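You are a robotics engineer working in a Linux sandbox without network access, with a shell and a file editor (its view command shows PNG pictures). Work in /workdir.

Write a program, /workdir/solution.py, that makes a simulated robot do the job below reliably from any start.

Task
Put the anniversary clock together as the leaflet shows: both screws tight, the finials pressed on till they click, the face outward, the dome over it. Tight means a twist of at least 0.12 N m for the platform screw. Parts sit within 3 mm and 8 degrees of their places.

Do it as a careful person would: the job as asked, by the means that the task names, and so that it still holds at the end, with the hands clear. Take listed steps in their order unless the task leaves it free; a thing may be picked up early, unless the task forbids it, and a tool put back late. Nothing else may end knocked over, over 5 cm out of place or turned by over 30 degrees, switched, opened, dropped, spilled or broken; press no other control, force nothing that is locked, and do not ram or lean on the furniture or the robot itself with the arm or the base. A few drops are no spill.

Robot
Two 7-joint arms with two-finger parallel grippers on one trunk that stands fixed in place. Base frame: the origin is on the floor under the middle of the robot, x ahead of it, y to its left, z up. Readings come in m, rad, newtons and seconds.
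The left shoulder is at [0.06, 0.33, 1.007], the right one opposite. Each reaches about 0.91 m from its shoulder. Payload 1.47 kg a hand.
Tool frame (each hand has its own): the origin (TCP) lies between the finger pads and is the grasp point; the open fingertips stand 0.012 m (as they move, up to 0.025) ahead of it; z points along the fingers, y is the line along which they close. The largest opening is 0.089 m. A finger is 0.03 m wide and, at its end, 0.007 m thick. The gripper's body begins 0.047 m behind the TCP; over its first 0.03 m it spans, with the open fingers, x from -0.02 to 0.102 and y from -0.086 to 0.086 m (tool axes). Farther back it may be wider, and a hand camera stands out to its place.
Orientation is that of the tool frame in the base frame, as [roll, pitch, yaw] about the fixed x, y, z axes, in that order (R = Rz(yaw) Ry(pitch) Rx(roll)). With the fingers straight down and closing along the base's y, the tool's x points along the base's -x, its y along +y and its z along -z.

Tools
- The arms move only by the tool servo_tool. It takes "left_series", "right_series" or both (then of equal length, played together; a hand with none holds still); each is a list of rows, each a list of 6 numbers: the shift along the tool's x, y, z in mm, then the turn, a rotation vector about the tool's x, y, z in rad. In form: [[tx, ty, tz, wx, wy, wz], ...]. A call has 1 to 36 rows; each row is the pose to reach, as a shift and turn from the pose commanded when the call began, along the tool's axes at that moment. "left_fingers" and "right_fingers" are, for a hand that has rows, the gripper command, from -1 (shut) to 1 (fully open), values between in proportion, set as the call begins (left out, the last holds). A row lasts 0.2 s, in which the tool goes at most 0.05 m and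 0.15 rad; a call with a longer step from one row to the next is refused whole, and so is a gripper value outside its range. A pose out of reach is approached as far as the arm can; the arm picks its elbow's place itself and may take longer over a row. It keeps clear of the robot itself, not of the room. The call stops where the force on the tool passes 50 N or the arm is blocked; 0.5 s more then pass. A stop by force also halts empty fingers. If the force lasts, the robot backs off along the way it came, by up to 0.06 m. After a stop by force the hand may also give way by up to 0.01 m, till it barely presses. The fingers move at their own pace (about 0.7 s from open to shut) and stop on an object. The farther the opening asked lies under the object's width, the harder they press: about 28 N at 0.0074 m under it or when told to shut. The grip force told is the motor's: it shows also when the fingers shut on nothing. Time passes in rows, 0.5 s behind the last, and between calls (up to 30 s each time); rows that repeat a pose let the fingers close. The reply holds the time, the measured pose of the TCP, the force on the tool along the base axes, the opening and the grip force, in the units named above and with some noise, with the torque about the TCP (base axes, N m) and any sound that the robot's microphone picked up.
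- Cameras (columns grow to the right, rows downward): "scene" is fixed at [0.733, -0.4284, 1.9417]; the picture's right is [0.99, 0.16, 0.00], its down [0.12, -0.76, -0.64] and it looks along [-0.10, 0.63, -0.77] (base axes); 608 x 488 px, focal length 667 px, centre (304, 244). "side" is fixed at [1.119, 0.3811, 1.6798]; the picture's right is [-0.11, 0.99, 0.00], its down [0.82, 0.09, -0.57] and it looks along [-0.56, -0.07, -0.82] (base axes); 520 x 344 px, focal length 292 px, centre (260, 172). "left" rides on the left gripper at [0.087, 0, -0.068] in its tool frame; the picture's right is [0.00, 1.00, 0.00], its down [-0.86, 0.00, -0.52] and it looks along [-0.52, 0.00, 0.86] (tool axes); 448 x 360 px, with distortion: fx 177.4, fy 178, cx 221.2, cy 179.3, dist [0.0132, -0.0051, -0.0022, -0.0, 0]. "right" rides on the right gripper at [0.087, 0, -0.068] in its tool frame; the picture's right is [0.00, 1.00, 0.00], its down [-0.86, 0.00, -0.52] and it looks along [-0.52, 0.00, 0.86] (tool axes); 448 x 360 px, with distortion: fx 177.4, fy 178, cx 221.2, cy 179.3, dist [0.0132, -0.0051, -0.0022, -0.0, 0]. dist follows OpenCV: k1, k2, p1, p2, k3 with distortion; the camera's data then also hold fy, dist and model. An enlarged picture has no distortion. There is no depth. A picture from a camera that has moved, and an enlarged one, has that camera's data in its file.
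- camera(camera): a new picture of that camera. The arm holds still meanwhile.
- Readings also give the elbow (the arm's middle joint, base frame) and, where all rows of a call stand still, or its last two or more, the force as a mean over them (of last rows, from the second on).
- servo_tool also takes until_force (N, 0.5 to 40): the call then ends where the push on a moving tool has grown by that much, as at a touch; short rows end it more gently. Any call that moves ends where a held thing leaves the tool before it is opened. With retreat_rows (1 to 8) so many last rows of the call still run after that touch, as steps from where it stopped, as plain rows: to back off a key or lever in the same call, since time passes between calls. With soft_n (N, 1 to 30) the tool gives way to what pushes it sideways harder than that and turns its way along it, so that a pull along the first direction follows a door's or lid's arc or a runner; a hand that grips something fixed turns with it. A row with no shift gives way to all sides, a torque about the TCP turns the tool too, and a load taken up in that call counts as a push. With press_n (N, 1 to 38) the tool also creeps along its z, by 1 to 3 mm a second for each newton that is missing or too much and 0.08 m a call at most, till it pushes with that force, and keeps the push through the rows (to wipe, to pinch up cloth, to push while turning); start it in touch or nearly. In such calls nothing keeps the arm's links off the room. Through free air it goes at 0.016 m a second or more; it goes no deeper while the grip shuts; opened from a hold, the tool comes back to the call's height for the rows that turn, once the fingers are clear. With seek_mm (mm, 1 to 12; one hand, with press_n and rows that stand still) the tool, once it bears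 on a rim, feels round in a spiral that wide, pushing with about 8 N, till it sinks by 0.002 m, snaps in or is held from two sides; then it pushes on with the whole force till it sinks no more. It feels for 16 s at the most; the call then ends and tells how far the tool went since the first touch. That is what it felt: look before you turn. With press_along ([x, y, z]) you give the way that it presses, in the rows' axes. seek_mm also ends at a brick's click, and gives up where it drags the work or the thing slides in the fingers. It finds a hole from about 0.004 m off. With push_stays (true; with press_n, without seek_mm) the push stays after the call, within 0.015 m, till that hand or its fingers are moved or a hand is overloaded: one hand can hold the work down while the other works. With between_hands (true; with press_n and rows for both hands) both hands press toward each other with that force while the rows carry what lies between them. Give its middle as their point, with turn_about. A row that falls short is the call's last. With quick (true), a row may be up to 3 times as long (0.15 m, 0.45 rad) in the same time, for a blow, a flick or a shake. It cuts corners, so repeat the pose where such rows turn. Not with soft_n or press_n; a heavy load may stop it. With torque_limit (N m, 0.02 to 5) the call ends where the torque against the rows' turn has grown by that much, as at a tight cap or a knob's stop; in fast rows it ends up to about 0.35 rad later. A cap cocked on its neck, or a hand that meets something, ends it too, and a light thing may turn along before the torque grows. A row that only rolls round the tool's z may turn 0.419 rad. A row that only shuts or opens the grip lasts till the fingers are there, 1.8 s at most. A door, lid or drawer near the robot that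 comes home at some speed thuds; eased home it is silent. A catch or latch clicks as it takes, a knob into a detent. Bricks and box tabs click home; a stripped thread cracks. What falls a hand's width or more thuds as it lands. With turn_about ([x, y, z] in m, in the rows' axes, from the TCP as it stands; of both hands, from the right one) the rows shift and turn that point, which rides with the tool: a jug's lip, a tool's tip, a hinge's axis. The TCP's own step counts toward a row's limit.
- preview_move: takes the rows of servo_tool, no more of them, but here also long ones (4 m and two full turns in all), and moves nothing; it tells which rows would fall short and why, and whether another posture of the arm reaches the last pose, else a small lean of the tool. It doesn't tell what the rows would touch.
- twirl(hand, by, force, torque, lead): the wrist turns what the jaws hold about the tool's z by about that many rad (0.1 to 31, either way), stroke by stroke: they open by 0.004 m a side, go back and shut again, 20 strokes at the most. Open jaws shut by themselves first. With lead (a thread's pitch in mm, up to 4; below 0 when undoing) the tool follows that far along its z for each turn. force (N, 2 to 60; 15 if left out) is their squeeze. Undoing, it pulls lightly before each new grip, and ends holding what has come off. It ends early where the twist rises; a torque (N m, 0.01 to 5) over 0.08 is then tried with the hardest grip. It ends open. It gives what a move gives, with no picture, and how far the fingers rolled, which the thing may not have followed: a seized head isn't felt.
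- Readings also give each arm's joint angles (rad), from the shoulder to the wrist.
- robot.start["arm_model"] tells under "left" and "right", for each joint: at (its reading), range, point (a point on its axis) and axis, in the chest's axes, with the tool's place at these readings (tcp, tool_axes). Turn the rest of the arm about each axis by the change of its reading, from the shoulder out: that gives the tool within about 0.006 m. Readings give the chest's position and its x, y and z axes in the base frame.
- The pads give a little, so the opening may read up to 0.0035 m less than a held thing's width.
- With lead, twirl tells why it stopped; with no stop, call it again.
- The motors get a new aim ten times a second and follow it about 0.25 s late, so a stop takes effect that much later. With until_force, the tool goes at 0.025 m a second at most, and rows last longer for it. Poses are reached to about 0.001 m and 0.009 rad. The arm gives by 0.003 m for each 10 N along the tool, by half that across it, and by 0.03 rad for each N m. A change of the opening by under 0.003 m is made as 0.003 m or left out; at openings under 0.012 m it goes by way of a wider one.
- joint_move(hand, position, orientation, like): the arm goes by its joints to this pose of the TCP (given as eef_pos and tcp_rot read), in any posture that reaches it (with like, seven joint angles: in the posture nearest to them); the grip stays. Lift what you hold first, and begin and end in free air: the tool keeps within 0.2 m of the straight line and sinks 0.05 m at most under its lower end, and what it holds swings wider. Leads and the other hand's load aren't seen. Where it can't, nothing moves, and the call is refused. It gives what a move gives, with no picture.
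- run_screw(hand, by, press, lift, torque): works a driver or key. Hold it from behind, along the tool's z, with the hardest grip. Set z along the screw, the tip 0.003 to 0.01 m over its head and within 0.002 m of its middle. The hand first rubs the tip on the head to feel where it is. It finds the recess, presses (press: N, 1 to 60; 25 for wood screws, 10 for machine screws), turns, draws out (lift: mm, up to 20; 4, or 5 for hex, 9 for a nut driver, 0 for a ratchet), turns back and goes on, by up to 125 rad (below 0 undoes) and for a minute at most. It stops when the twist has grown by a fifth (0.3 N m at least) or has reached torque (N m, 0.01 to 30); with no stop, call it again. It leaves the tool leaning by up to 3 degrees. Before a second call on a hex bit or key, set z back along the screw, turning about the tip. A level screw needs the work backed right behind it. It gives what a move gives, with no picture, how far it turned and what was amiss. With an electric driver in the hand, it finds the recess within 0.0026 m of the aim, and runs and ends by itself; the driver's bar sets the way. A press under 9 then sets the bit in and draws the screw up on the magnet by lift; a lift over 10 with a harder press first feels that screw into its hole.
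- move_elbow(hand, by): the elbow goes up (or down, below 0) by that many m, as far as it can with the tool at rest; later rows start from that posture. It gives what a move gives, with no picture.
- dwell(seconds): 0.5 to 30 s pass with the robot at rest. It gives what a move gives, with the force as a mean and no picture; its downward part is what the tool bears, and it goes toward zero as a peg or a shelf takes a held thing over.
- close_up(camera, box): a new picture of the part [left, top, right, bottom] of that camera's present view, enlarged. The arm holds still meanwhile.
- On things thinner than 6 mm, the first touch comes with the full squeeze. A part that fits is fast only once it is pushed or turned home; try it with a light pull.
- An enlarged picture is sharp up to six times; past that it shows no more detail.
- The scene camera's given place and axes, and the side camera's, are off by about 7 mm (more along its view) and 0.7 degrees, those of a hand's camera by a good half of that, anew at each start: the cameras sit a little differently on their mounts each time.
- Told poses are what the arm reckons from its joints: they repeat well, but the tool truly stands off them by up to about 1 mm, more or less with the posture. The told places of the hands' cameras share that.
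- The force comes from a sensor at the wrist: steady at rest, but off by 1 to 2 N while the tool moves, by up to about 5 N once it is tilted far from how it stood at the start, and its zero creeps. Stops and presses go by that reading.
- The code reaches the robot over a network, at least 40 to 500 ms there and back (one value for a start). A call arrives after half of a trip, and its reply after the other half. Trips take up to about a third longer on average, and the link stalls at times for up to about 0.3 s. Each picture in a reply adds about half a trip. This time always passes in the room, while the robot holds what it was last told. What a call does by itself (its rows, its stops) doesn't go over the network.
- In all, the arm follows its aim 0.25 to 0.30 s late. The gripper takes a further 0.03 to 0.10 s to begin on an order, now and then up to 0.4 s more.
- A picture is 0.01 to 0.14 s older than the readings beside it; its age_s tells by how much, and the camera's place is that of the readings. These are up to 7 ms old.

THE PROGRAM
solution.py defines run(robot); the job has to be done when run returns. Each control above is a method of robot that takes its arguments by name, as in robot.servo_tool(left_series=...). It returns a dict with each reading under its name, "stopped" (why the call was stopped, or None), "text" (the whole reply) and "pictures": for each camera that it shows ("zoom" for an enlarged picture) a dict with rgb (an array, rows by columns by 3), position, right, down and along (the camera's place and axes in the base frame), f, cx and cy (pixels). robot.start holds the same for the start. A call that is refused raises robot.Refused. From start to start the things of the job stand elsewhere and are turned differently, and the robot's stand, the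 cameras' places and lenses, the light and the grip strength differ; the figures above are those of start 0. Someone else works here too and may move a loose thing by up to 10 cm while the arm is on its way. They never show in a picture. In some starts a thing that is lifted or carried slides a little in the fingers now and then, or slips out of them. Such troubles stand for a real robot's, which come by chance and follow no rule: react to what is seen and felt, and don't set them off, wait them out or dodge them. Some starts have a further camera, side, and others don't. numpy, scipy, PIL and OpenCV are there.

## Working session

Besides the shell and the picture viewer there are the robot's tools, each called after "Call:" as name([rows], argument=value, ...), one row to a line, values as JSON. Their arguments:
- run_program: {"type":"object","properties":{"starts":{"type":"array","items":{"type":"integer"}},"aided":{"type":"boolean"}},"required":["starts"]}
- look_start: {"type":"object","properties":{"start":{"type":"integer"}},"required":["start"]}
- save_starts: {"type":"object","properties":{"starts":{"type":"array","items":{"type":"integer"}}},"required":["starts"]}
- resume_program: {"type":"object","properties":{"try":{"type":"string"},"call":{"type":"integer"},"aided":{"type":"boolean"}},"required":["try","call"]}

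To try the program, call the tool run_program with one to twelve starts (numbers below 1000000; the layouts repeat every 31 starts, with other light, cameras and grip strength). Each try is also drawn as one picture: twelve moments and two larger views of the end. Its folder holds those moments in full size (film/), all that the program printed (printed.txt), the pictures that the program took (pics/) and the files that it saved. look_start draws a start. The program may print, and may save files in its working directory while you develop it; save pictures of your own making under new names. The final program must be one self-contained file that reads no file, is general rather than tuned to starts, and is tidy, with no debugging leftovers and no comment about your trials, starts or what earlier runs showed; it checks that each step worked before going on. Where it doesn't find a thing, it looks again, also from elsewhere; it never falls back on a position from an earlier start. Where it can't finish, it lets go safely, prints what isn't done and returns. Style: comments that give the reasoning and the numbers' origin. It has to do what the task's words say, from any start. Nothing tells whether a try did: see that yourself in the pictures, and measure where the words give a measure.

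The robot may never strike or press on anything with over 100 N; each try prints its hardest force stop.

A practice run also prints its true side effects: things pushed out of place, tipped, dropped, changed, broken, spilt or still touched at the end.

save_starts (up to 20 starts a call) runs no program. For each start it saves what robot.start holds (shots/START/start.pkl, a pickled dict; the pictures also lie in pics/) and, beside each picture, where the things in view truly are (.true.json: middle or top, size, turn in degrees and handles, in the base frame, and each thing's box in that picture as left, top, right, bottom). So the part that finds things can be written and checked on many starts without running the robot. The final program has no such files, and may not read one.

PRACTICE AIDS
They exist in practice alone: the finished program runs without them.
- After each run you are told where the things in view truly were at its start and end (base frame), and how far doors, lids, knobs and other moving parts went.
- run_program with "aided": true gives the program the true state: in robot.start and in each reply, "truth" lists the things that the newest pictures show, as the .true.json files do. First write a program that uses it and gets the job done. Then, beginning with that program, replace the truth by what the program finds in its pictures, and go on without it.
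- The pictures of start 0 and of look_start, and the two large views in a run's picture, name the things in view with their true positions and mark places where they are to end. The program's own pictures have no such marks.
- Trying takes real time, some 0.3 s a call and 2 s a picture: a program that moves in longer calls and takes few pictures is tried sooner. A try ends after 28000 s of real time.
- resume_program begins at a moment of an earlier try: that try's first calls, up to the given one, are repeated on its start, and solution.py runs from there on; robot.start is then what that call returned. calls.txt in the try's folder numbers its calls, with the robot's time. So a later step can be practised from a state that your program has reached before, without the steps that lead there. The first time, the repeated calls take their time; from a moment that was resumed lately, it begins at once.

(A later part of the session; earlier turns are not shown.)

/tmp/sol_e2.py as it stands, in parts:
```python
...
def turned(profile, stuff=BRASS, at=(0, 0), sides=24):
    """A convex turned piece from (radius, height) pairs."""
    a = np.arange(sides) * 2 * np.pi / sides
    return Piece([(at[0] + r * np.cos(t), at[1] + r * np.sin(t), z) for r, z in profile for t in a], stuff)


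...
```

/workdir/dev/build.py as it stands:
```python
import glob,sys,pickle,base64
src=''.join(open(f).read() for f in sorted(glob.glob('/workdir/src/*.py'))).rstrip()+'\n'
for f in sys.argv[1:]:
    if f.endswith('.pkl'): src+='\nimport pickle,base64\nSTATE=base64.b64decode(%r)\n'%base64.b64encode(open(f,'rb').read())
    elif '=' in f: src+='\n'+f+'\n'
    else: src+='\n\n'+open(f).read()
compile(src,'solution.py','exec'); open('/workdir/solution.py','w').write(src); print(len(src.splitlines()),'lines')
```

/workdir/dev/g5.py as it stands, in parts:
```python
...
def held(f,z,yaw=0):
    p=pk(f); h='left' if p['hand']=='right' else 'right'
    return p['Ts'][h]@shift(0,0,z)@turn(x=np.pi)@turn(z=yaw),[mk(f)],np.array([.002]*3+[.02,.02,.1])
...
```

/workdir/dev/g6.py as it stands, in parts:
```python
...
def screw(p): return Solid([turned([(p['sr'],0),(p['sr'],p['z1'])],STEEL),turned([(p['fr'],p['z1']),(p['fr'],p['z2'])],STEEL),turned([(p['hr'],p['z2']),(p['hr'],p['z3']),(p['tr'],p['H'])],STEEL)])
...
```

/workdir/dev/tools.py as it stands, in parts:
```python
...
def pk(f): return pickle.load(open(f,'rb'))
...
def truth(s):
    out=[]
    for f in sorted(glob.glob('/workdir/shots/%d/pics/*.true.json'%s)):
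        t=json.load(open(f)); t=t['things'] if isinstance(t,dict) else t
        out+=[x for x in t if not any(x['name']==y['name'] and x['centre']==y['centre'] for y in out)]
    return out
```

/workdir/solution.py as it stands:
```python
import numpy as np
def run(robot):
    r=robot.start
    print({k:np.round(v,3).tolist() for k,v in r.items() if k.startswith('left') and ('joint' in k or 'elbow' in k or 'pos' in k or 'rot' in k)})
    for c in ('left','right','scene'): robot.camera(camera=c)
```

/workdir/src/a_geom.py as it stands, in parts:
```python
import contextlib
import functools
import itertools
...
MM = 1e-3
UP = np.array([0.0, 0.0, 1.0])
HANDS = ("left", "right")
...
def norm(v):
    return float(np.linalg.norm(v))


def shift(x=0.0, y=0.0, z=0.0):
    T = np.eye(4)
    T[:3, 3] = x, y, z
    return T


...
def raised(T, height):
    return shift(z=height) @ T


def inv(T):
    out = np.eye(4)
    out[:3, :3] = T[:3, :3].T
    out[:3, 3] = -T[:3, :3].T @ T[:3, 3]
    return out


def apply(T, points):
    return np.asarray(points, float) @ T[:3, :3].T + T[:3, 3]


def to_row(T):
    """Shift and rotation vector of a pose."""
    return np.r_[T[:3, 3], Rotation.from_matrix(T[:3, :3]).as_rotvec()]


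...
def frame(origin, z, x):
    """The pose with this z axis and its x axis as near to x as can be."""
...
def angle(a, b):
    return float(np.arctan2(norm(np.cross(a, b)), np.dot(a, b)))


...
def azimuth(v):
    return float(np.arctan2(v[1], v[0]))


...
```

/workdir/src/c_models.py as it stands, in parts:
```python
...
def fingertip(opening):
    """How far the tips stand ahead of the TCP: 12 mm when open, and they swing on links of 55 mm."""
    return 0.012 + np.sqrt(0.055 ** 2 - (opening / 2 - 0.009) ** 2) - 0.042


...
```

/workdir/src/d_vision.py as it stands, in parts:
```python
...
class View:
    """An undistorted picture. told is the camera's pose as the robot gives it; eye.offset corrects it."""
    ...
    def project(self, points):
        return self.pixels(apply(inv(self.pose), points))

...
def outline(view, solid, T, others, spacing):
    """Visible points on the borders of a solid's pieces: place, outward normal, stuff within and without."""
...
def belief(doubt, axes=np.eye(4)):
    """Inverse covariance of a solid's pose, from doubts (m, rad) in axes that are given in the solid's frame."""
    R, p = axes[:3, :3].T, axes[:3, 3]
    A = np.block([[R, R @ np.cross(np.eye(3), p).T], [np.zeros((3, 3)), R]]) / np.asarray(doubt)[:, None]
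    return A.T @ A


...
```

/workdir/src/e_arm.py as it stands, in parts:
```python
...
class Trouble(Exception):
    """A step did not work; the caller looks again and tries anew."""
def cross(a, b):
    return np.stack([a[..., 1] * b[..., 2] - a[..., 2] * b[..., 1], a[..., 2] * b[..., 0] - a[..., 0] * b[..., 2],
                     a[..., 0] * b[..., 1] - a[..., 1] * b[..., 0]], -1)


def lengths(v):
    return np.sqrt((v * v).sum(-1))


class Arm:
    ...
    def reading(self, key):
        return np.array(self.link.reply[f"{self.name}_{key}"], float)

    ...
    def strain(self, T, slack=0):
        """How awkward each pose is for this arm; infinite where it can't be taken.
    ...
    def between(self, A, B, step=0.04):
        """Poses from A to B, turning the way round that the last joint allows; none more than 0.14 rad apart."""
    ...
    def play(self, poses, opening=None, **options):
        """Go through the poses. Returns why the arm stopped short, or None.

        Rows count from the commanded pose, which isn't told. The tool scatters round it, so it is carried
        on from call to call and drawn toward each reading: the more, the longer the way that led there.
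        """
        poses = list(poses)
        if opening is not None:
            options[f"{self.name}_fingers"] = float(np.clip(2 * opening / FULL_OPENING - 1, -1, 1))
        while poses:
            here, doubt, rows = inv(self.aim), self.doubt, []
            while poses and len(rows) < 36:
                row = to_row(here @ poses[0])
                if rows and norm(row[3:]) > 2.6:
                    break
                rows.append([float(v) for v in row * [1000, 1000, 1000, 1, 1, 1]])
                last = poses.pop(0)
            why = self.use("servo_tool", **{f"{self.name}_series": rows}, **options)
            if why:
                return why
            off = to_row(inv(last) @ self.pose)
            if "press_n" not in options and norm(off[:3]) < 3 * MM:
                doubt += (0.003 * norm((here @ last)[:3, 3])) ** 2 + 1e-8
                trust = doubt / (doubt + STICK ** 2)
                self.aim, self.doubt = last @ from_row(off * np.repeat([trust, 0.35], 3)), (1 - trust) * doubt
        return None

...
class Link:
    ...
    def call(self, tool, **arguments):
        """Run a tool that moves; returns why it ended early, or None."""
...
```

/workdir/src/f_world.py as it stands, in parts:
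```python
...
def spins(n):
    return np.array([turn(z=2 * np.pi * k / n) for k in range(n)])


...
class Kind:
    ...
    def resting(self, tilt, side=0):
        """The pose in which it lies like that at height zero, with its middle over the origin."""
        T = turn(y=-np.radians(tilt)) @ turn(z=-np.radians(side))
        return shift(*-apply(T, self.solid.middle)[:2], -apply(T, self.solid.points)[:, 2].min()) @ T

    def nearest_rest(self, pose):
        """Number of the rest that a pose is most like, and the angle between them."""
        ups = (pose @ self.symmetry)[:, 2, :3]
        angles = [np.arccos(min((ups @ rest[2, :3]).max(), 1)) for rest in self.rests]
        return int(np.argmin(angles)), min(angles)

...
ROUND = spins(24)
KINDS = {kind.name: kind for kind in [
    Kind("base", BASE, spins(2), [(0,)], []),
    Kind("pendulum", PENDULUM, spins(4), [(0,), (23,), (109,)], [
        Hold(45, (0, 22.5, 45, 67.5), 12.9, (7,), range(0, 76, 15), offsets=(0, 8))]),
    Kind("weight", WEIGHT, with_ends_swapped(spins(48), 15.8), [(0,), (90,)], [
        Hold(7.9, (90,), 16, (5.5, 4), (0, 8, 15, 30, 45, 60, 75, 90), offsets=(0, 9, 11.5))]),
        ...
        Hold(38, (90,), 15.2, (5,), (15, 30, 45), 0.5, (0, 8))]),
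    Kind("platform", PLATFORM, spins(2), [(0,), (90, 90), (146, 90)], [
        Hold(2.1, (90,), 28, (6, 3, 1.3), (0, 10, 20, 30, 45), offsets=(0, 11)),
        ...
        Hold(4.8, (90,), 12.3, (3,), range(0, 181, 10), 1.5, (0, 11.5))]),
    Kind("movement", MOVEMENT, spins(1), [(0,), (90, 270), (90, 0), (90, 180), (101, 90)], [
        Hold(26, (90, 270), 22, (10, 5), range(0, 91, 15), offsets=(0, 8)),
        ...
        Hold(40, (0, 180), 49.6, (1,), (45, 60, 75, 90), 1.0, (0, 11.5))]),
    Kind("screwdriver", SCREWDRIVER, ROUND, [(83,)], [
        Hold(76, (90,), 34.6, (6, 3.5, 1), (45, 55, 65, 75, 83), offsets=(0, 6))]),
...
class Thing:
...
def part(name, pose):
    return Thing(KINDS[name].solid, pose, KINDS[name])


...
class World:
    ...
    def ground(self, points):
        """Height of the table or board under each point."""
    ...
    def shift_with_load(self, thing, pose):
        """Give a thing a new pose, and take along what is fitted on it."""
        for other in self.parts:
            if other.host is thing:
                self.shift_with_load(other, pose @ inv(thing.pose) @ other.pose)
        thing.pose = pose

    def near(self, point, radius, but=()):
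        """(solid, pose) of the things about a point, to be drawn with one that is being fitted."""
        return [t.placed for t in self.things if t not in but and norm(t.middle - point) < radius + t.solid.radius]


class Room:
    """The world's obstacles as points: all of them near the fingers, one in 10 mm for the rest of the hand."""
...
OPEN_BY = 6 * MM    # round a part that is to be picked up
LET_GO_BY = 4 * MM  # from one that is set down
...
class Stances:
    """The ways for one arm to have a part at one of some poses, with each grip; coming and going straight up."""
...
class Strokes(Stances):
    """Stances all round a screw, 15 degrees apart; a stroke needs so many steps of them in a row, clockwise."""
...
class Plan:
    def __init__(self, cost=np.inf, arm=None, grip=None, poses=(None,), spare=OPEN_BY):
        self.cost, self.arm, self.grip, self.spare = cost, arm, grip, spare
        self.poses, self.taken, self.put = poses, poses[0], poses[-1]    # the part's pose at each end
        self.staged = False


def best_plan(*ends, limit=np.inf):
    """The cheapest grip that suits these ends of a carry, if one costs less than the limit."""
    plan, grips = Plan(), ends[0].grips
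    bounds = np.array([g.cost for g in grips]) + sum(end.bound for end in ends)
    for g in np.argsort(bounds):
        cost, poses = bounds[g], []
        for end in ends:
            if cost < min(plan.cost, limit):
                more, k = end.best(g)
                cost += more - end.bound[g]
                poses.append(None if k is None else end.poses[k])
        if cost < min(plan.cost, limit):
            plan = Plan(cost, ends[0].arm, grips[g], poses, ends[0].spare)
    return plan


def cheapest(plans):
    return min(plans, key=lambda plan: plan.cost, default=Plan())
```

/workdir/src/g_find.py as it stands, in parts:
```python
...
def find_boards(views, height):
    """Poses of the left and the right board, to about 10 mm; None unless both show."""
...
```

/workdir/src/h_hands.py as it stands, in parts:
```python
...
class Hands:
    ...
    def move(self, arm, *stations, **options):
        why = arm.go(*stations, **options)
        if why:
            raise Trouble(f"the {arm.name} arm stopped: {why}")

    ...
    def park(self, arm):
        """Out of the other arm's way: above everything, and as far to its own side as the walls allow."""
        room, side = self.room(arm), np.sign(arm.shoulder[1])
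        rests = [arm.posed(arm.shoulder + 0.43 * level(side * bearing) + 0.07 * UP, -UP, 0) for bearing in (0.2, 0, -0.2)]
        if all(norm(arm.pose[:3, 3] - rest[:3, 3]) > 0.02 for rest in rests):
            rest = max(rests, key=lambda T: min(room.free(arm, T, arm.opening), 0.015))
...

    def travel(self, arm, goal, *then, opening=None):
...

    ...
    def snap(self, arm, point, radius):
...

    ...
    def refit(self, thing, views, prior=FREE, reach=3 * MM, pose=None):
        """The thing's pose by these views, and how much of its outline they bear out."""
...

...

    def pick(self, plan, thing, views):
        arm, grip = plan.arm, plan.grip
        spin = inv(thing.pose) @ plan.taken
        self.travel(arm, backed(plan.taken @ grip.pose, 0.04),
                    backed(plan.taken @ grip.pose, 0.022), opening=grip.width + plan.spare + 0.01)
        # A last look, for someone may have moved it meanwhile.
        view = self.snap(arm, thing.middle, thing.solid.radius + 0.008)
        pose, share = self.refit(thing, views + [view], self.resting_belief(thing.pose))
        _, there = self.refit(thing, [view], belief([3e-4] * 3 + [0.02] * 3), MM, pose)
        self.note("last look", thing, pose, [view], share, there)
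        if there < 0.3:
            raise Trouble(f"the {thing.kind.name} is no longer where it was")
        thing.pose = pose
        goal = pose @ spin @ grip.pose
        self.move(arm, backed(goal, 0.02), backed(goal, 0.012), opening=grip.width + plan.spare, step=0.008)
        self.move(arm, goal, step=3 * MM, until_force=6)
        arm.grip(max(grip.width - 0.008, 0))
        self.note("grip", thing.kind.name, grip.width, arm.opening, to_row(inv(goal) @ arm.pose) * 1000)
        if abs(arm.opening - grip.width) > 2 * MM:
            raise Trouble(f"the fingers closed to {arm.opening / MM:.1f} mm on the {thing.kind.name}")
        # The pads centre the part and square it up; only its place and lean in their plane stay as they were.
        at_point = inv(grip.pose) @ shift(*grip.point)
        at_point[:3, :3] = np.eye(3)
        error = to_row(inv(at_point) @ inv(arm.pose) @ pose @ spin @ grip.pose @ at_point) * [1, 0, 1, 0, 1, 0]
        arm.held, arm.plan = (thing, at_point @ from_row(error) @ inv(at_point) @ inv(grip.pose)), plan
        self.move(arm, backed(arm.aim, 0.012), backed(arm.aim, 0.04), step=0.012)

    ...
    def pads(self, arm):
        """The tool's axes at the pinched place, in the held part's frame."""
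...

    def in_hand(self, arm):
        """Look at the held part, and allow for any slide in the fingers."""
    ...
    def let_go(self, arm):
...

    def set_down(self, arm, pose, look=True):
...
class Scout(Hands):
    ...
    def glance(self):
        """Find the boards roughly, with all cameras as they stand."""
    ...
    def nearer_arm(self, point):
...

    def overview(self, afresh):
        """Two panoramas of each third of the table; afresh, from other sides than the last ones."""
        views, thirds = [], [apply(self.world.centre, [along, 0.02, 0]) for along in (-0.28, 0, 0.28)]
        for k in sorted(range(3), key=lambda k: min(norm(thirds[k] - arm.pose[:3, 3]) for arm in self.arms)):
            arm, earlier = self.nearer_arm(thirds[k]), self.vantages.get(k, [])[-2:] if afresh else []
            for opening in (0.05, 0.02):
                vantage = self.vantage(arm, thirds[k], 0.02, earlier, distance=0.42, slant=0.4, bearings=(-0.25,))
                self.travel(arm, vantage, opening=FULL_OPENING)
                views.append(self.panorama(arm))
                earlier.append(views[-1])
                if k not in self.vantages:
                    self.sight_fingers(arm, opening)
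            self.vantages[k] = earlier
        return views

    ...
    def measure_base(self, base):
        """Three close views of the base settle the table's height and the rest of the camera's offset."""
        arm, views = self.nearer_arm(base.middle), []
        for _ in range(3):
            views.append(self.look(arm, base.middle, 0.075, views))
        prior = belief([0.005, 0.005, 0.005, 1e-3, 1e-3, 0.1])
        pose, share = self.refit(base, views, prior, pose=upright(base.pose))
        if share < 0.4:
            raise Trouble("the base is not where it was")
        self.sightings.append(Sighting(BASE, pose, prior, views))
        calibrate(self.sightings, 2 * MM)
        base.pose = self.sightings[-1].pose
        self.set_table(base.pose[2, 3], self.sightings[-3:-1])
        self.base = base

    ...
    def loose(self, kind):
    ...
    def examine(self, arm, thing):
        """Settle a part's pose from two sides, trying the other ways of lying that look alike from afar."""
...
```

View /workdir/start0/pics/000_scene.png

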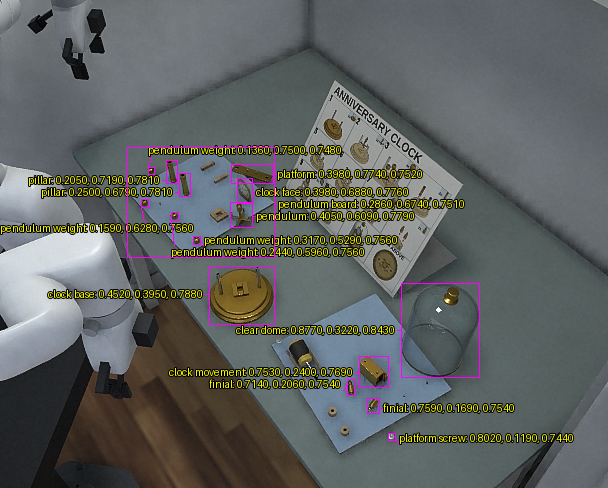

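```bash
cd /workdir && cp src/i_job.py /tmp/i_job_old.py && cat > src/i_job.py <<'E'
# ---------------------------------------------------------------- the job

class Seat:
    """Where a part goes on its host, and how far above that place it meets its socket, pin or rod (mm)."""

    def __init__(self, name, host, place, entry, clear=None):
        self.kind, self.host, self.offset = KINDS[name], host, shift(*np.array(place) * MM)
        self.entry, self.clear = entry * MM, (clear or entry) * MM    # from clear up it can move sideways
        self.thing, self.snug, self.tight = None, False, False


def leaflet_steps():
    platform = PLINTH + PILLAR_HEIGHT
    return [Seat("pendulum", "base", (0, 0, PLINTH), 7),
            *[Seat("weight", "pendulum", (x * ARM_PIN, y * ARM_PIN, ARM_TOP), 13.3)
              for x, y in ((1, 1), (-1, -1), (1, -1), (-1, 1))],
            *[Seat("pillar", "base", (s * ROD, 0, PLINTH), ROD_TOP - PLINTH) for s in SIDES],
            Seat("platform", "base", (0, 0, platform), ROD_TOP - platform),
            *[Seat("screw", "base", (s * ROD, 0, platform + PLATFORM_THICK - SHANK), SHANK) for s in SIDES],
            Seat("movement", "platform", (0, 0, PLATFORM_THICK), 8.3),
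            *[Seat("finial", "movement", (s * 17, 2, CASE_TOP), 6.5) for s in SIDES],
            Seat("face", "movement", (0, -13, 3), 18.3),
            Seat("dome", "base", (0, 0, LEDGE), PLINTH - LEDGE, 150)]


def laid_level(thing):
    """The same pose for a round part, spun so that its y axis is level: pads then close level on it too."""
    T = thing.pose
    if thing.kind.round and abs(T[2, 2]) < 0.9995:
        return frame(T[:3, 3], T[:3, 2], UP)
    return T


class Planner(Scout):
    def __init__(self, robot):
        super().__init__(robot)
        self.seats = leaflet_steps()
        self.screws = [seat for seat in self.seats if seat.kind.name == "screw"]

    def host(self, seat):
        return next((other.thing for other in self.seats if other.kind.name == seat.host), self.base)

    def goal(self, seat):
        return self.host(seat).pose @ seat.offset

    def takes(self, arm, thing, grips):
        return Stances(arm, self.room(arm, [thing]), grips, laid_level(thing) @ thing.kind.symmetry, 0.04, OPEN_BY)

    def puts(self, arm, things, seat):
        grips = [g for g in seat.kind.grips if seat.kind.name != "screw" or g.axial and g.width < 0.01]
        turns = spins(2) if seat.kind.name == "movement" else seat.kind.symmetry
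        return Stances(arm, self.room(arm, things), grips, self.goal(seat) @ turns, seat.clear + 0.025, LET_GO_BY)

    def spots(self, thing, arms):
        """Free, flat places between the boards' outer corners, where these arms work at ease; and their costs."""
        world = self.world
        radius = max(lengths(apply(rest, thing.solid.points)[:, :2]).max() for rest in thing.kind.rests)
        corners = np.vstack([apply(b.pose, b.solid.pieces[0].points)[:, :2] for b in world.boards])
        x, y = (np.arange(low, high, 0.01) for low, high in zip(corners.min(0), corners.max(0)))
        places = np.array(list(itertools.product(x, y, [0])))
        rim = ConvexHull(corners).equations
        places = places[(places[:, :2] @ rim[:, :2].T + rim[:, 2]).max(1) < -radius]
        places[:, 2] = world.ground(places)
        points = Room(world, [thing]).fine
        room = cKDTree(points[:, :2]).query(places[:, :2])[0] - radius
        tall = cKDTree(points[points[:, 2] > world.table + 0.05, :2]).query(places[:, :2])[0]
        cost = 10 * np.maximum(0.04 - room, 0) + 8 * np.maximum(0.11 - tall, 0) + np.where(room < 0.006, np.inf, 0)
        for arm in arms:
            cost += 12 * np.maximum(lengths((places - arm.shoulder)[:, :2]) - 0.65, 0)
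        cost += 0.5 * lengths(places - thing.middle)
        chosen = []
        for i in np.argsort(cost):
            if len(chosen) < 6 and np.isfinite(cost[i]) and all(norm(places[i] - places[k]) > 0.035 for k in chosen):
                chosen.append(i)
        return places[chosen], cost[chosen]

    def staging_plan(self, arm, thing, fitter):
        """Set the part down in a handier rest, or at least at a handier place."""
        kind = thing.kind
        now, off = kind.nearest_rest(thing.pose)
        rests = [(rest, 2.5 * k) for k, rest in enumerate(kind.rests[:now + 1])]
        if kind.name == "screw" and now == 2:
            # Too far over to be righted in one go; let go at 65 degrees, it falls onto shank and flange.
            rests.append((kind.resting(65), 3.0))
        places, costs = self.spots(thing, {arm, fitter})
        options = [(shift(*place) @ yaw @ rest, cost + more + 4 * (rest is kind.rests[now] and off < 0.05
                                                                     and norm(place - thing.middle) < 0.07))
                   for place, cost in zip(places, costs) for rest, more in rests for yaw in ROUND]
        if not options:
            return Plan()
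        poses, costs = map(np.array, zip(*options))
        return best_plan(thing, self.takes(arm, thing, kind.grips),
                         Stances(arm, self.room(arm, [thing]), kind.grips, poses, 0.03, LET_GO_BY, costs))

    def plan(self, arms, things, seat):
        """One of these parts straight to the seat, if that is nearly as easy as the seat allows; else set down nearer."""
        puts = {arm: self.puts(arm, things, seat) for arm in self.arms}
        ideal = cheapest(best_plan(None, put) for put in puts.values())
        plan = cheapest(best_plan(thing, self.takes(arm, thing, puts[arm].grips), puts[arm])
                        for arm in arms for thing in things)
        plan.seat = seat
        if ideal.arm and plan.cost > ideal.cost + 1.5:
            detour = cheapest(self.staging_plan(arm, thing, ideal.arm) for arm in arms for thing in things)
            if detour.cost + ideal.cost + 1.0 < plan.cost:
                plan = detour
        self.note("plan", seat.kind.name, ideal.arm and ideal.arm.name, ideal.cost, plan.arm and plan.arm.name, plan.cost,
                  "direct" if plan.seat else "staged", plan.grip and to_row(inv(plan.grip.pose)) * 1000)
        return plan

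    def driver_plan(self, arms, driver):
        """A grip in which the driver can be taken, and given a stroke on each screw that is still to be tightened."""
        grips = [g for g in driver.kind.grips if g.pose[2, 0] > 0]
        plan = cheapest(best_plan(driver, self.takes(arm, driver, grips), *[
            Strokes(arm, self.room(arm, [driver]), grips, raised(self.goal(seat), 0.006) @ ROUND, 0.012, 0)
            for seat in self.screws if not seat.tight]) for arm in arms)
        self.note("plan driver", plan.arm and plan.arm.name, plan.cost, plan.grip and to_row(inv(plan.grip.pose)) * 1000)
        return plan

    def stowing_plan(self, arms, driver):
        grips, home = driver.kind.grips, self.world.boards[1].pose @ self.cradle
        return cheapest(best_plan(driver, self.takes(arm, driver, grips),
                                  Stances(arm, self.room(arm, [driver]), grips, home @ ROUND, 0.03, LET_GO_BY))
                        for arm in arms)


class Fitter(Planner):
    def take(self, kind, planning):
        """Choose a part and a grip, look closely, choose the grip again by what was seen, and pick the part up."""
        things = self.loose(kind)
        if not things:
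            raise Trouble(f"no {kind.name} is to be seen")
        plan = planning(self.arms, things)
        thing = plan.thing or things[0]
        views = self.examine(plan.arm or self.nearer_arm(thing.middle), thing)
        again = planning([plan.arm], [thing]) if plan.arm else plan
        if again.cost > plan.cost + 1 or not again.arm:
            again = planning(self.arms, [thing])
        if not again.arm:
            raise Trouble(f"no hand can take the {kind.name} as it lies")
        self.pick(again, views)
        return again

    def bring(self, seat):
        """One carry: to the seat, or to a place for a better grip."""
        plan = self.take(seat.kind, lambda arms, things: self.plan(arms, things, seat))
        if plan.seat:
            self.insert(plan.arm, seat)
        else:
            self.set_down(plan.arm, plan.put)

    def measure_host(self, arm, seat):
        """Fit the base, and the part that this seat is on, in the held part's own view."""
        base, host = self.base, self.host(seat)
        load = [(arm.held[0].solid, arm.pose @ arm.held[1])]
        view = self.snap(arm, apply(base.pose, [0, 0, 0.035]), 0.085)
        view.hidden_by += load
        pose, share = self.refit(base, [view], belief([0.002, 0.002, 3e-4, 1e-3, 1e-3, 0.03]))
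        self.note("base", base, pose, [view], share, to_row(inv(base.pose) @ pose) * 1000)
        if share < 0.3:
            raise Trouble("the base is not where it was")
        self.world.shift_with_load(base, pose)
        if host is not base:
            view = self.snap(arm, apply(host.pose, host.solid.middle * [1, 1, 0.7]), host.solid.radius * 0.85)
            view.hidden_by += load
            pose, share = self.refit(host, [view], belief([6e-4, 6e-4, 2e-4, 0.003, 0.003, 0.06]), 2.5 * MM)
            self.note("host", host, pose, [view], share, to_row(inv(host.pose) @ pose) * 1000)
            self.world.shift_with_load(host, pose)

    def aim_at(self, arm, seat, solid):
        """Correct the clock's place by a close look at a small feature on this seat."""
        feature = Thing(solid, self.goal(seat))
        view = self.snap(arm, feature.middle, 0.015)
        view.hidden_by += [(arm.held[0].solid, view.tool @ arm.held[1])]
        pose, share = fit(solid, feature.pose, [view], belief([0.002, 0.002, 1e-5, 1e-4, 1e-4, 1e-4]), reach=2 * MM)
        self.note("aim", feature, pose, [view], share, (pose - feature.pose)[:3, 3] * 1000)
        if share < 0.4:
            raise Trouble("the screw's place is not where it was")
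        self.world.shift_with_load(self.base, shift(*(pose - feature.pose)[:3, 3]) @ self.base.pose)

    def line_up(self, arm, goal):
        """Come straight down to a pose. The joints stick by up to 0.7 mm, but hardly sideways after such a move."""
        for _ in range(4):
            self.move(arm, raised(goal, 0.008), goal, step=0.008)
            off = apply(arm.pose, arm.held[1][:3, 3]) - apply(goal, arm.held[1][:3, 3])
            self.note("line up", off * 1000)
            if norm(off[:2]) < 0.35 * MM:
                break

    def insert(self, arm, seat):
        thing, spin = arm.held[0], inv(self.goal(seat)) @ arm.plan.put

        def tool(height):
            return raised(self.goal(seat) @ spin @ inv(arm.held[1]), height)

        def look():
            self.in_hand(arm)
            self.measure_host(arm, seat)
            if seat.kind.name == "screw":
                self.aim_at(arm, seat, ROD_END)

        self.travel(arm, tool(seat.clear + 0.025), tool(seat.clear + 0.012))
        if seat.clear > seat.entry:
            look()
            self.line_up(arm, tool(seat.clear + 0.003))
            self.move(arm, tool(seat.entry + 0.012), step=5 * MM, until_force=5)
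        put_on = {"screw": self.stand, "finial": self.press}.get(seat.kind.name, self.lower)
        for _ in range(3):
            look()
            self.line_up(arm, tool(seat.entry + 0.003))
            if put_on(arm, seat, tool):
                break
            self.move(arm, raised(arm.aim, seat.entry + 0.012 - self.short_by(arm, tool)), step=0.008)
        else:
            self.move(arm, tool(seat.clear + 0.025), step=0.015)
            raise Trouble(f"the {seat.kind.name} does not go onto its place")
        self.let_go(arm)
        thing.pose, thing.host, seat.thing = self.goal(seat) @ spin, self.host(seat), thing
        self.confirm(arm, seat)

    @staticmethod
    def short_by(arm, tool):
        return arm.pose[2, 3] - tool(0)[2, 3]

    def lower(self, arm, seat, tool):
        """Down onto the seat: gently, then firmly enough for a chamfer to guide the part, then feeling round."""
        for force in (4, 10):
            poses = [arm.aim]
            for height, step in ((seat.entry - 0.004, 1.2 * MM), (0.002, 5 * MM), (-0.004 - 0.0003 * force, MM)):
                if height < self.short_by(arm, tool) - MM:
                    poses += arm.between(poses[-1], tool(height), step)
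            touched = arm.play(poses[1:], until_force=force)
            self.note("lowered", bool(touched), (arm.pose[:3, 3] - tool(0)[:3, 3]) * 1000, arm.reading("force"))
            if self.short_by(arm, tool) < 1.3 * MM:
                return bool(touched)
        why = arm.play([arm.aim] * 2, press_n=8, seek_mm=3, press_along=[float(v) for v in -arm.pose[2, :3]])
        self.note("sought", why, (arm.pose[:3, 3] - tool(0)[:3, 3]) * 1000, arm.reading("force"))
        return abs(self.short_by(arm, tool)) < 1.3 * MM

    def press(self, arm, seat, tool):
        """Push a finial on, harder and harder, till it clicks."""
        why = arm.go(tool(-0.003), step=MM, until_force=3)
        self.note("touched", bool(why), (arm.pose[:3, 3] - tool(0)[:3, 3]) * 1000, arm.reading("force"))
        for force in (8, 16, 24, 32, 38):
            if "click" in str(self.link.reply.get("heard")):
                break
            why = arm.play([arm.aim] * 5, press_n=force, press_along=[float(v) for v in -arm.pose[2, :3]])
            self.note("pressed", force, why, (arm.pose[:3, 3] - tool(0)[:3, 3]) * 1000, arm.reading("force"))
        return "click" in str(self.link.reply.get("heard"))

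    def confirm(self, arm, seat):
        thing = seat.thing
        view = self.snap(arm, thing.middle, thing.solid.radius + 0.008)
        pose, share = self.refit(thing, [view], belief([0.001, 0.001, 0.001, 0.02, 0.02, 0.03]), 2 * MM)
        self.note("confirm", thing, pose, [view], share, to_row(inv(thing.pose) @ pose) * 1000)

    # ------------------------------------------------------------ the screws

    def stand(self, arm, seat, tool):
        """Stand the screw in the mouth of its rod; it goes in by a millimetre or so, and must then be turned."""
        touched = arm.go(tool(-0.001), step=0.8 * MM, until_force=3)
        self.note("stood", bool(touched), (arm.pose[:3, 3] - tool(0)[:3, 3]) * 1000, arm.reading("force"))
        return touched and self.short_by(arm, tool) < SHANK * MM - 0.6 * MM

    def run_down(self, seat):
        """Turn the screw with the fingertips till its flange meets the platform."""
        top, along = apply(self.goal(seat), [0, 0, SHANK * MM]), self.goal(seat)[:3, 0]
        arm, T = min(((arm, frame(top, -UP, s * along)) for arm in self.arms for s in SIDES),
                     key=lambda pair: pair[0].strain(raised(pair[1], 0.04), 1) + norm(pair[0].pose[:3, 3] - top))

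        def tool(height, opening):
            return raised(T, height + fingertip(opening))

        # The head's straight flank is only 2 mm high, so the tips first feel for the platform beside it.
        self.travel(arm, tool(0.03, 0.018), tool(0.012, 0.018), opening=0.018)
        self.move(arm, tool(0.004, 0.018), step=0.004)
        why = arm.go(tool(-0.003, 0.018), step=0.8 * MM, until_force=2)
        floor = (arm.pose[:3, 3] - tool(0, arm.opening)[:3, 3])[2]
        self.note("platform at", bool(why), floor * 1000, arm.opening, arm.reading("force"))
        self.move(arm, tool(floor + 0.01, 0.009), tool(floor + 0.0034, 0.009), step=0.004)
        arm.grip(0)
        self.note("head", arm.opening, (arm.pose[:3, 3] - tool(floor, arm.opening)[:3, 3]) * 1000, arm.reading("force"))
        if abs(arm.opening - 0.009) > 1.5 * MM:
            seat.thing.host = seat.thing = None
            raise Trouble("the screw does not stand in its hole")
        for _ in range(7):
            why = arm.use("twirl", hand=arm.name, by=2 * np.pi, lead=0.8, force=20, torque=0.05)
            self.note("twirled", why, arm.opening, (arm.pose[:3, 3] - tool(floor, 0.009)[:3, 3]) * 1000, arm.twist(arm.pose))
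            if why:
                break
        arm.grip(0.018)
        self.move(arm, raised(arm.aim, 0.01), raised(arm.aim, 0.04), step=0.015)
        seat.snug = bool(why)

    def tighten(self):
        plan = self.take(KINDS["screwdriver"], lambda arms, things: self.driver_plan(arms, things[0]))
        if self.cradle is None:
            self.cradle = inv(self.world.boards[1].pose) @ plan.taken
        for seat, start in zip([seat for seat in self.screws if not seat.tight], plan.poses[1:]):
            self.drive(plan.arm, seat, start)
        self.set_down(plan.arm, plan.taken)

    def stowed(self):
        home = self.world.boards[1].pose @ self.cradle
        return any(norm(driver.middle - apply(home, driver.solid.middle)) < 0.015
                   and angle(driver.pose[:3, 2], home[:3, 2]) < 0.25 for driver in self.loose(KINDS["screwdriver"]))

    def stow(self):
        plan = self.take(KINDS["screwdriver"], lambda arms, things: self.stowing_plan(arms, things[0]))
        self.set_down(plan.arm, plan.put)

    def sight_blade(self, arm):
        """The handle can only have swung between the pads; the blade itself shows best by how much."""
        prior = belief([1e-4, 1e-4, 1e-4, 0.005, 0.04, 1e-3], self.pads(arm))
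        driver, before = arm.held
        view = self.snap(arm, apply(arm.pose @ before, BLADE.middle), 0.015)
        pose, share = fit(BLADE, view.tool @ before, [view], prior, reach=2 * MM)
        self.note("blade", Thing(BLADE, pose), pose, [view], share, (pose - view.tool @ before)[:3, 3] * 1000)
        if share < 0.35:
            raise Trouble("the driver's blade is not where it should be")
        arm.held = driver, inv(view.tool) @ pose

    def load_on_tip(self, arm, readings):
        """Force and torque at the driver's tip in the tool's axes, in which the sensor's bias stays the same."""
        loads = []
        for k in range(readings):
            if k:
                self.link.call("dwell", seconds=0.5)
            force, torque = (arm.reading(key) @ arm.pose[:3, :3] for key in ("force", "ft_torque"))
            loads.append(np.r_[force, torque - np.cross(arm.held[1][:3, 3], force)])
        return np.mean(loads, axis=0)

    def drive(self, arm, seat, start):
        spin = inv(raised(self.goal(seat), 0.006)) @ start

        def tool(height):
            return raised(self.goal(seat) @ spin @ inv(arm.held[1]), SCREW.high[2] + height)

        def twist(readings):
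            return (self.load_on_tip(arm, readings) - zero)[3:] @ arm.held[1][:3, 2]

        self.travel(arm, tool(0.03), tool(0.012))
        self.in_hand(arm)
        self.measure_host(arm, seat)
        for _ in range(6):
            for _ in range(2):
                self.move(arm, tool(0.012))
                self.sight_blade(arm)
            self.aim_at(arm, seat, SCREW)
            self.line_up(arm, tool(0.003))
            zero = self.load_on_tip(arm, 5)
            arm.go(tool(-0.006), step=MM, until_force=4)
            down, tip = [float(v) for v in -arm.pose[2, :3]], [float(v) for v in arm.held[1][:3, 3]]
            for k in range(15):
                off = apply(arm.pose, tip) - apply(self.goal(seat), [0, 0, SCREW.high[2]])
                self.note("stroke", k, off * 1000, twist(1))
                if norm(off[:2]) > 2.5 * MM or off[2] < -5 * MM:
                    break
                rows = [[0, 0, 0] + [v * a for v in down] for a in (0.04, 0.08, 0.12)]
                arm.use("servo_tool", **{f"{arm.name}_series": rows}, press_n=9, press_along=down, turn_about=tip,
                        push_stays=True)
                seat.tight = twist(1) > 0.2 and twist(4) > 0.25
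                if seat.tight:
                    break
            self.note("stroked", seat.tight, twist(1))
            self.move(arm, raised(arm.aim, 0.006), raised(arm.aim, 0.016), step=0.004)
            if seat.tight:
                return
        raise Trouble("the screw does not get tight")


class Job(Fitter):
    TRIES = 9    # for each step; a part may need three carries even when nothing goes wrong

    def undone(self):
        """What is still to do, in the leaflet's order: (words, action)."""
        for number, seat in enumerate(self.seats, 1):
            name = f"{seat.kind.name} (part {number})"
            if not seat.thing:
                yield f"fit the {name}", functools.partial(self.bring, seat)
            if seat in self.screws and not seat.snug:
                yield f"run down the {name}", functools.partial(self.run_down, seat)
            if seat is self.screws[-1]:
                if not all(screw.tight for screw in self.screws):
                    yield "tighten the screws", self.tighten
                if self.cradle is not None and not self.stowed():
                    yield "put the screwdriver back", self.stow

    def work(self):
        """After any trouble the hands are freed and the table is surveyed anew; if it goes on, from other sides."""
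        tries, troubles, surveyed = collections.Counter(), 0, False
        for words, action in iter(lambda: next(self.undone(), None), None):
            tries[words] += 1
            if tries[words] > self.TRIES:
                return
            self.note("step", words)
            try:
                if not self.world:
                    self.glance()
                if not surveyed:
                    self.survey(afresh=troubles > 1)
                    surveyed = True
                action()
                troubles = 0
            except Trouble as trouble:
                print(f"While trying to {words}: {trouble}.")
                troubles, surveyed = troubles + 1, False
                self.free_hands()

    def finish(self):
        if self.world:
            self.free_hands()
            for arm in self.arms:
                with contextlib.suppress(Trouble):
                    self.park(arm)
        left = [words for words, _ in self.undone()]
        print("Not done: " + "; ".join(left) + "." if left else "The clock is put together.")


def run(robot):
    job = Job(robot)
    try:
        job.work()
    finally:
        job.finish()
E
python - <<'E'
import re
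def sub(f,a,b,n=1):
    s=open(f).read(); assert s.count(a)>=1,(f,a); open(f,'w').write(s.replace(a,b))
sub('src/a_geom.py','import contextlib\n','import collections\nimport contextlib\n')
sub('src/f_world.py','''    def __init__(self, cost=np.inf, arm=None, grip=None, poses=(None,), spare=OPEN_BY):
        self.cost, self.arm, self.grip, self.spare = cost, arm, grip, spare
        self.poses, self.taken, self.put = poses, poses[0], poses[-1]    # the part's pose at each end
        self.staged = False
''','''    def __init__(self, cost=np.inf, thing=None, arm=None, grip=None, poses=(None,), spare=OPEN_BY):
        self.cost, self.thing, self.arm, self.grip, self.spare = cost, thing, arm, grip, spare
        self.poses, self.taken, self.put = poses, poses[0], poses[-1]    # the part's pose at each end
        self.seat = None    # unless it is only set down
''')
sub('src/f_world.py','def best_plan(*ends, limit=np.inf):\n    """The cheapest grip that suits these ends of a carry, if one costs less than the limit."""','def best_plan(thing, *ends):\n    """The cheapest grip that suits these ends of a carry."""')
sub('src/f_world.py','min(plan.cost, limit)','plan.cost')
sub('src/f_world.py','Plan(cost, ends[0].arm,','Plan(cost, thing, ends[0].arm,')
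sub('src/h_hands.py','''    def pick(self, plan, thing, views):
        arm, grip = plan.arm, plan.grip''','''    def pick(self, plan, views):
        arm, grip, thing = plan.arm, plan.grip, plan.thing''')
sub('src/h_hands.py','''    def overview(self, afresh):''','''    def overview(self, afresh):''')
E
cat > dev/dbg.py <<'E'
import pickle, time, traceback
np.set_printoptions(suppress=True, linewidth=200, precision=2)
NAMES={'clock base':'base','pendulum':'pendulum','pendulum weight':'weight','pillar':'pillar','platform':'platform','clock movement':'movement','clock face':'face','clear dome':'dome','platform screw':'screw','finial':'finial','stubby screwdriver':'screwdriver'}
def overlay(view,items,others=()):
    im=view.rgb[:,:,::-1].copy()
    for solid,T in items:
        pl,n,wi,wo=outline(view,solid,T,others,4)
        for p,w in zip(view.project(apply(T,pl)),wi):
            cv2.circle(im,(int(round(p[0]*16)),int(round(p[1]*16))),8,(255,0,255) if w==BRASS else (0,0,255),-1,cv2.LINE_AA,4)
    return im
LOG=open('log.txt','a') if not globals().get('OFFLINE') else None
def log(*a):
    if LOG: print(*a,file=LOG,flush=True)
    elif globals().get('VERBOSE',1): print(*a)
class Counted:
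    def __init__(s,r): s.r=r; s.n=globals().get('CALL0',0); s.start=r.start; s.Refused=r.Refused; s.truth=r.start.get('truth')
    def __getattr__(s,k):
        f=getattr(s.r,k)
        def g(**a):
            s.n+=1; out=f(**a)
            if out.get('truth'): s.truth=out['truth']
            if k not in('close_up','servo_tool','camera','dwell'): log('   #%d'%s.n,k,a,'->',{q:v for q,v in out.items() if not q.startswith(('left','right','chest','text','pictures','truth'))})
            elif out.get('heard') or (out.get('stopped') and 'until_force' not in a): log('   #%d'%s.n,k,'heard',out.get('heard'),'stopped',out.get('stopped'))
            return out
        return g
class Noting:
    def dump(self,f,v,**k): pickle.dump(dict(rgb=v.rgb,f=v.f,c=v.centre,told=v.told,off=v.eye.offset,red=v.eye.table_red,arm=[x.name for x in self.arms if x.eye is v.eye][0],w=[x.opening for x in self.arms if x.eye is v.eye][0],world=self.state(),**k),open(f+'.pkl','wb'))
    def note(self,tag,*a):
        if tag=='survey':
            for k,v in enumerate(a[0]):
                cv2.imwrite('n%04d_pan%d.jpg'%(self.robot.n,k),overlay(v,[t.placed for t in self.world.things]))
                if globals().get('KEEP'): self.dump('n%04d_pan%d'%(self.robot.n,k),v)
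            a=['table %.4f'%self.world.table]+['\n      %s %s t%.0f'%(p.kind.name,(p.middle*1000).round(0),np.degrees(angle(p.pose[:3,2],UP))) for p in self.world.parts if not p.host]
        if tag=='step' and self.base and LOG: self.save(a[0].split()[-1].strip(')')+a[0].split()[0])
        if len(a)>=3 and isinstance(a[0],Thing):
            th,T,views=a[:3]; nm=th.kind.name if th.kind else 'bit'
            others=self.world.near(th.middle,th.solid.radius+.06,[th]+[x.held[0] for x in self.arms if x.held]) if th.kind else ()
            for k,v in enumerate(views):
                f='n%04d_%s_%s%d'%(self.robot.n,tag.replace(' ',''),nm,k)
                cv2.imwrite(f+'.jpg',overlay(v,[(th.solid,T)],others))
                if globals().get('KEEP'): self.dump(f,v,T=T,T0=th.pose,name=nm,held=[(x.held[0].kind.name,x.held[1]) for x in self.arms if x.held])
            a=(nm,(apply(T,th.solid.middle)*1000).round(1),'tilt %.1f'%np.degrees(angle(T[:3,2],UP)))+a[3:]
        log('#%d t=%.0f'%(self.robot.n,self.link.reply['t']),tag,*[round(float(x),4) if isinstance(x,float) else x for x in a])
    def free_hands(self):
        import sys
        if sys.exc_info()[1]: log('TROUBLE',sys.exc_info()[1],[f.name for f in traceback.extract_tb(sys.exc_info()[2])]); self.ntroubles=getattr(self,'ntroubles',0)+1
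        super().free_hands()
        if getattr(self,'ntroubles',0)>=globals().get('MAXT',99): self.TRIES=0
    def state(self):
        P=self.world.parts; W=self.world
        return dict(n=self.robot.n,table=W.table,top=W.top,boards=[b.pose for b in W.boards],scenery=[b.pose for b in W.scenery],parts=[(p.kind.name,p.pose,P.index(p.host) if p.host else None) for p in P],
          seats=[(P.index(s.thing) if s.thing else None,s.snug,s.tight) for s in self.seats],cradle=self.cradle,eyes=[(a.eye.offset,a.eye.table_red) for a in self.arms],
          lens={h:{k:self.lens[h][k] for k in('f','cx','cy')} for h in HANDS},reply={k:v for k,v in self.link.reply.items() if k not in('pictures','text','truth','arm_model')})
    def save(self,name): pickle.dump(self.state(),open('s%04d_%s.pkl'%(self.robot.n,name),'wb'))
    def restore(self,s):
        W=self.world=World(s['table']); W.top=s['top']; W.boards=[Thing(b,T) for b,T in zip((LEFT_BOARD,RIGHT_BOARD),s['boards'])]; W.scenery=[Thing(LEAFLET,T) for T in s['scenery']]
        P=W.parts=[part(n,T) for n,T,h in s['parts']]
        for p,(n,T,h) in zip(P,s['parts']): p.host=None if h is None else P[h]
        for q,(i,a,b) in zip(self.seats,s['seats']): q.thing=None if i is None else P[i]; q.snug,q.tight=a,b
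        self.base=next(p for p in P if p.kind.name=='base'); self.cradle=s['cradle']; self.vantages={k:[] for k in range(3)}
        for a,(o,g) in zip(self.arms,s['eyes']): a.eye.offset,a.eye.table_red=o,g
        self.restored=True
    def survey(self,afresh=False):
        if getattr(self,'restored',False): self.restored=False
        else: super().survey(afresh)
class Dev(Noting,Job): pass
def begin(cls,robot):
    r=Counted(robot); s=pickle.loads(STATE) if 'STATE' in globals() else None
    if s: r.n=globals().get("CALL0",s["n"]); r.start=dict(r.start); r.start['pictures']={h:dict(s['lens'][h],rgb=np.zeros((360,448,3),np.uint8)) for h in HANDS}
    j=cls(r)
    if s: j.restore(s)
    return j
def run(robot):
    t0=time.time(); j=begin(Dev,robot)
    try: j.work()
    except Exception: print(traceback.format_exc()[-900:]); log(traceback.format_exc())
    j.finish(); print('calls',j.robot.n,'t %.0f real %.0f'%(j.link.reply['t'],time.time()-t0))
E
cat > dev/e3.py <<'E'
def run(robot):
    t0=time.time(); j=begin(Dev,robot)
    try:
        j.glance(); j.survey(); j.save('survey')
        print(dict(collections.Counter(p.kind.name for p in j.world.parts)).values(),len(j.world.parts),'table %.4f'%j.world.table)
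    except Exception: print(traceback.format_exc()[-700:]); log(traceback.format_exc())
    print('calls',j.robot.n,'t %.0f real %.0f'%(j.link.reply['t'],time.time()-t0))
E
cat > /tmp/g.py <<'E'
exec(open('/workdir/dev/tools.py').read()); load(); np.set_printoptions(precision=3,suppress=True,linewidth=200)
for s in range(20):
    st=pk('/workdir/shots/%d/start.pkl'%s)
    P=find_boards([View(p,Eye()) for p in st['pictures'].values()],.748)
    tr=[np.array(t['centre'])[:2] for t in truth(s) if 'board' in t['name']]
    print(s,list(st['pictures']),P and [(T[:2,3],round(np.degrees(azimuth(T[:3,0])))) for T in P],tr)
E
python /tmp/g.py; python dev/build.py dev/dbg.py dev/e3.py KEEP=1; df -h /workdir | tail -1; du -sh runs
```

```text
0 ['scene', 'right', 'left', 'side'] [(array([0.285, 0.67 ]), -42), (array([0.73, 0.25]), -52)] [array([0.286, 0.674])]
1 ['scene', 'right', 'left', 'side'] [(array([0.685, 0.38 ]), -90), (array([ 0.685, -0.22 ]), -92)] []
2 ['scene', 'right', 'left', 'side'] [(array([0.675, 0.385]), -104), (array([ 0.695, -0.215]), -108)] []
3 ['scene', 'right', 'left', 'side'] [(array([0.68 , 0.385]), -90), (array([ 0.68 , -0.215]), -90)] []
4 ['scene', 'right', 'left', 'side'] [(array([0.67 , 0.475]), -90), (array([ 0.645, -0.105]), -90)] []
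5 ['scene', 'right', 'left', 'side'] [(array([0.67 , 0.395]), -86), (array([ 0.68, -0.22]), -90)] []
6 ['scene', 'right', 'left', 'side'] [(array([0.675, 0.375]), -90), (array([ 0.68, -0.23]), -90)] []
7 ['scene', 'right', 'left', 'side'] [(array([0.685, 0.38 ]), -90), (array([ 0.675, -0.27 ]), -94)] []
8 ['scene', 'right', 'left', 'side'] [(array([0.685, 0.385]), -90), (array([ 0.675, -0.22 ]), -90)] []
9 ['scene', 'right', 'left', 'side'] [(array([0.68, 0.38]), -88), (array([ 0.68, -0.22]), -90)] []
10 ['scene', 'right', 'left', 'side'] [(array([0.68, 0.39]), -90), (array([ 0.675, -0.21 ]), -90)] []
11 ['scene', 'right', 'left', 'side'] [(array([0.68, 0.38]), -90), (array([ 0.69, -0.2 ]), -84)] []
12 ['scene', 'right', 'left', 'side'] [(array([0.675, 0.375]), -92), (array([ 0.675, -0.235]), -90)] []
13 ['scene', 'right', 'left', 'side'] [(array([0.28, 0.68]), -44), (array([0.71, 0.26]), -44)] [array([0.276, 0.676])]
14 ['scene', 'right', 'left', 'side'] [(array([0.68 , 0.385]), -88), (array([ 0.68, -0.22]), -90)] []
15 ['scene', 'right', 'left', 'side'] [(array([0.67 , 0.385]), -90), (array([ 0.715, -0.195]), -94)] []
16 ['scene', 'right', 'left', 'side'] [(array([0.68, 0.39]), -90), (array([ 0.675, -0.22 ]), -90)] []
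17 ['scene', 'right', 'left', 'side'] [(array([0.675, 0.4  ]), -88), (array([ 0.675, -0.225]), -90)] []
18 ['scene', 'right', 'left', 'side'] [(array([0.24, 0.68]), -44), (array([0.67 , 0.285]), -46)] [array([0.225, 0.715])]
19 ['scene', 'right', 'left', 'side'] [(array([0.665, 0.395]), -92), (array([ 0.67, -0.22]), -90)] []
2251 lines
/dev/vda        252G  2.3G   79G   3% /
781M	runs
```

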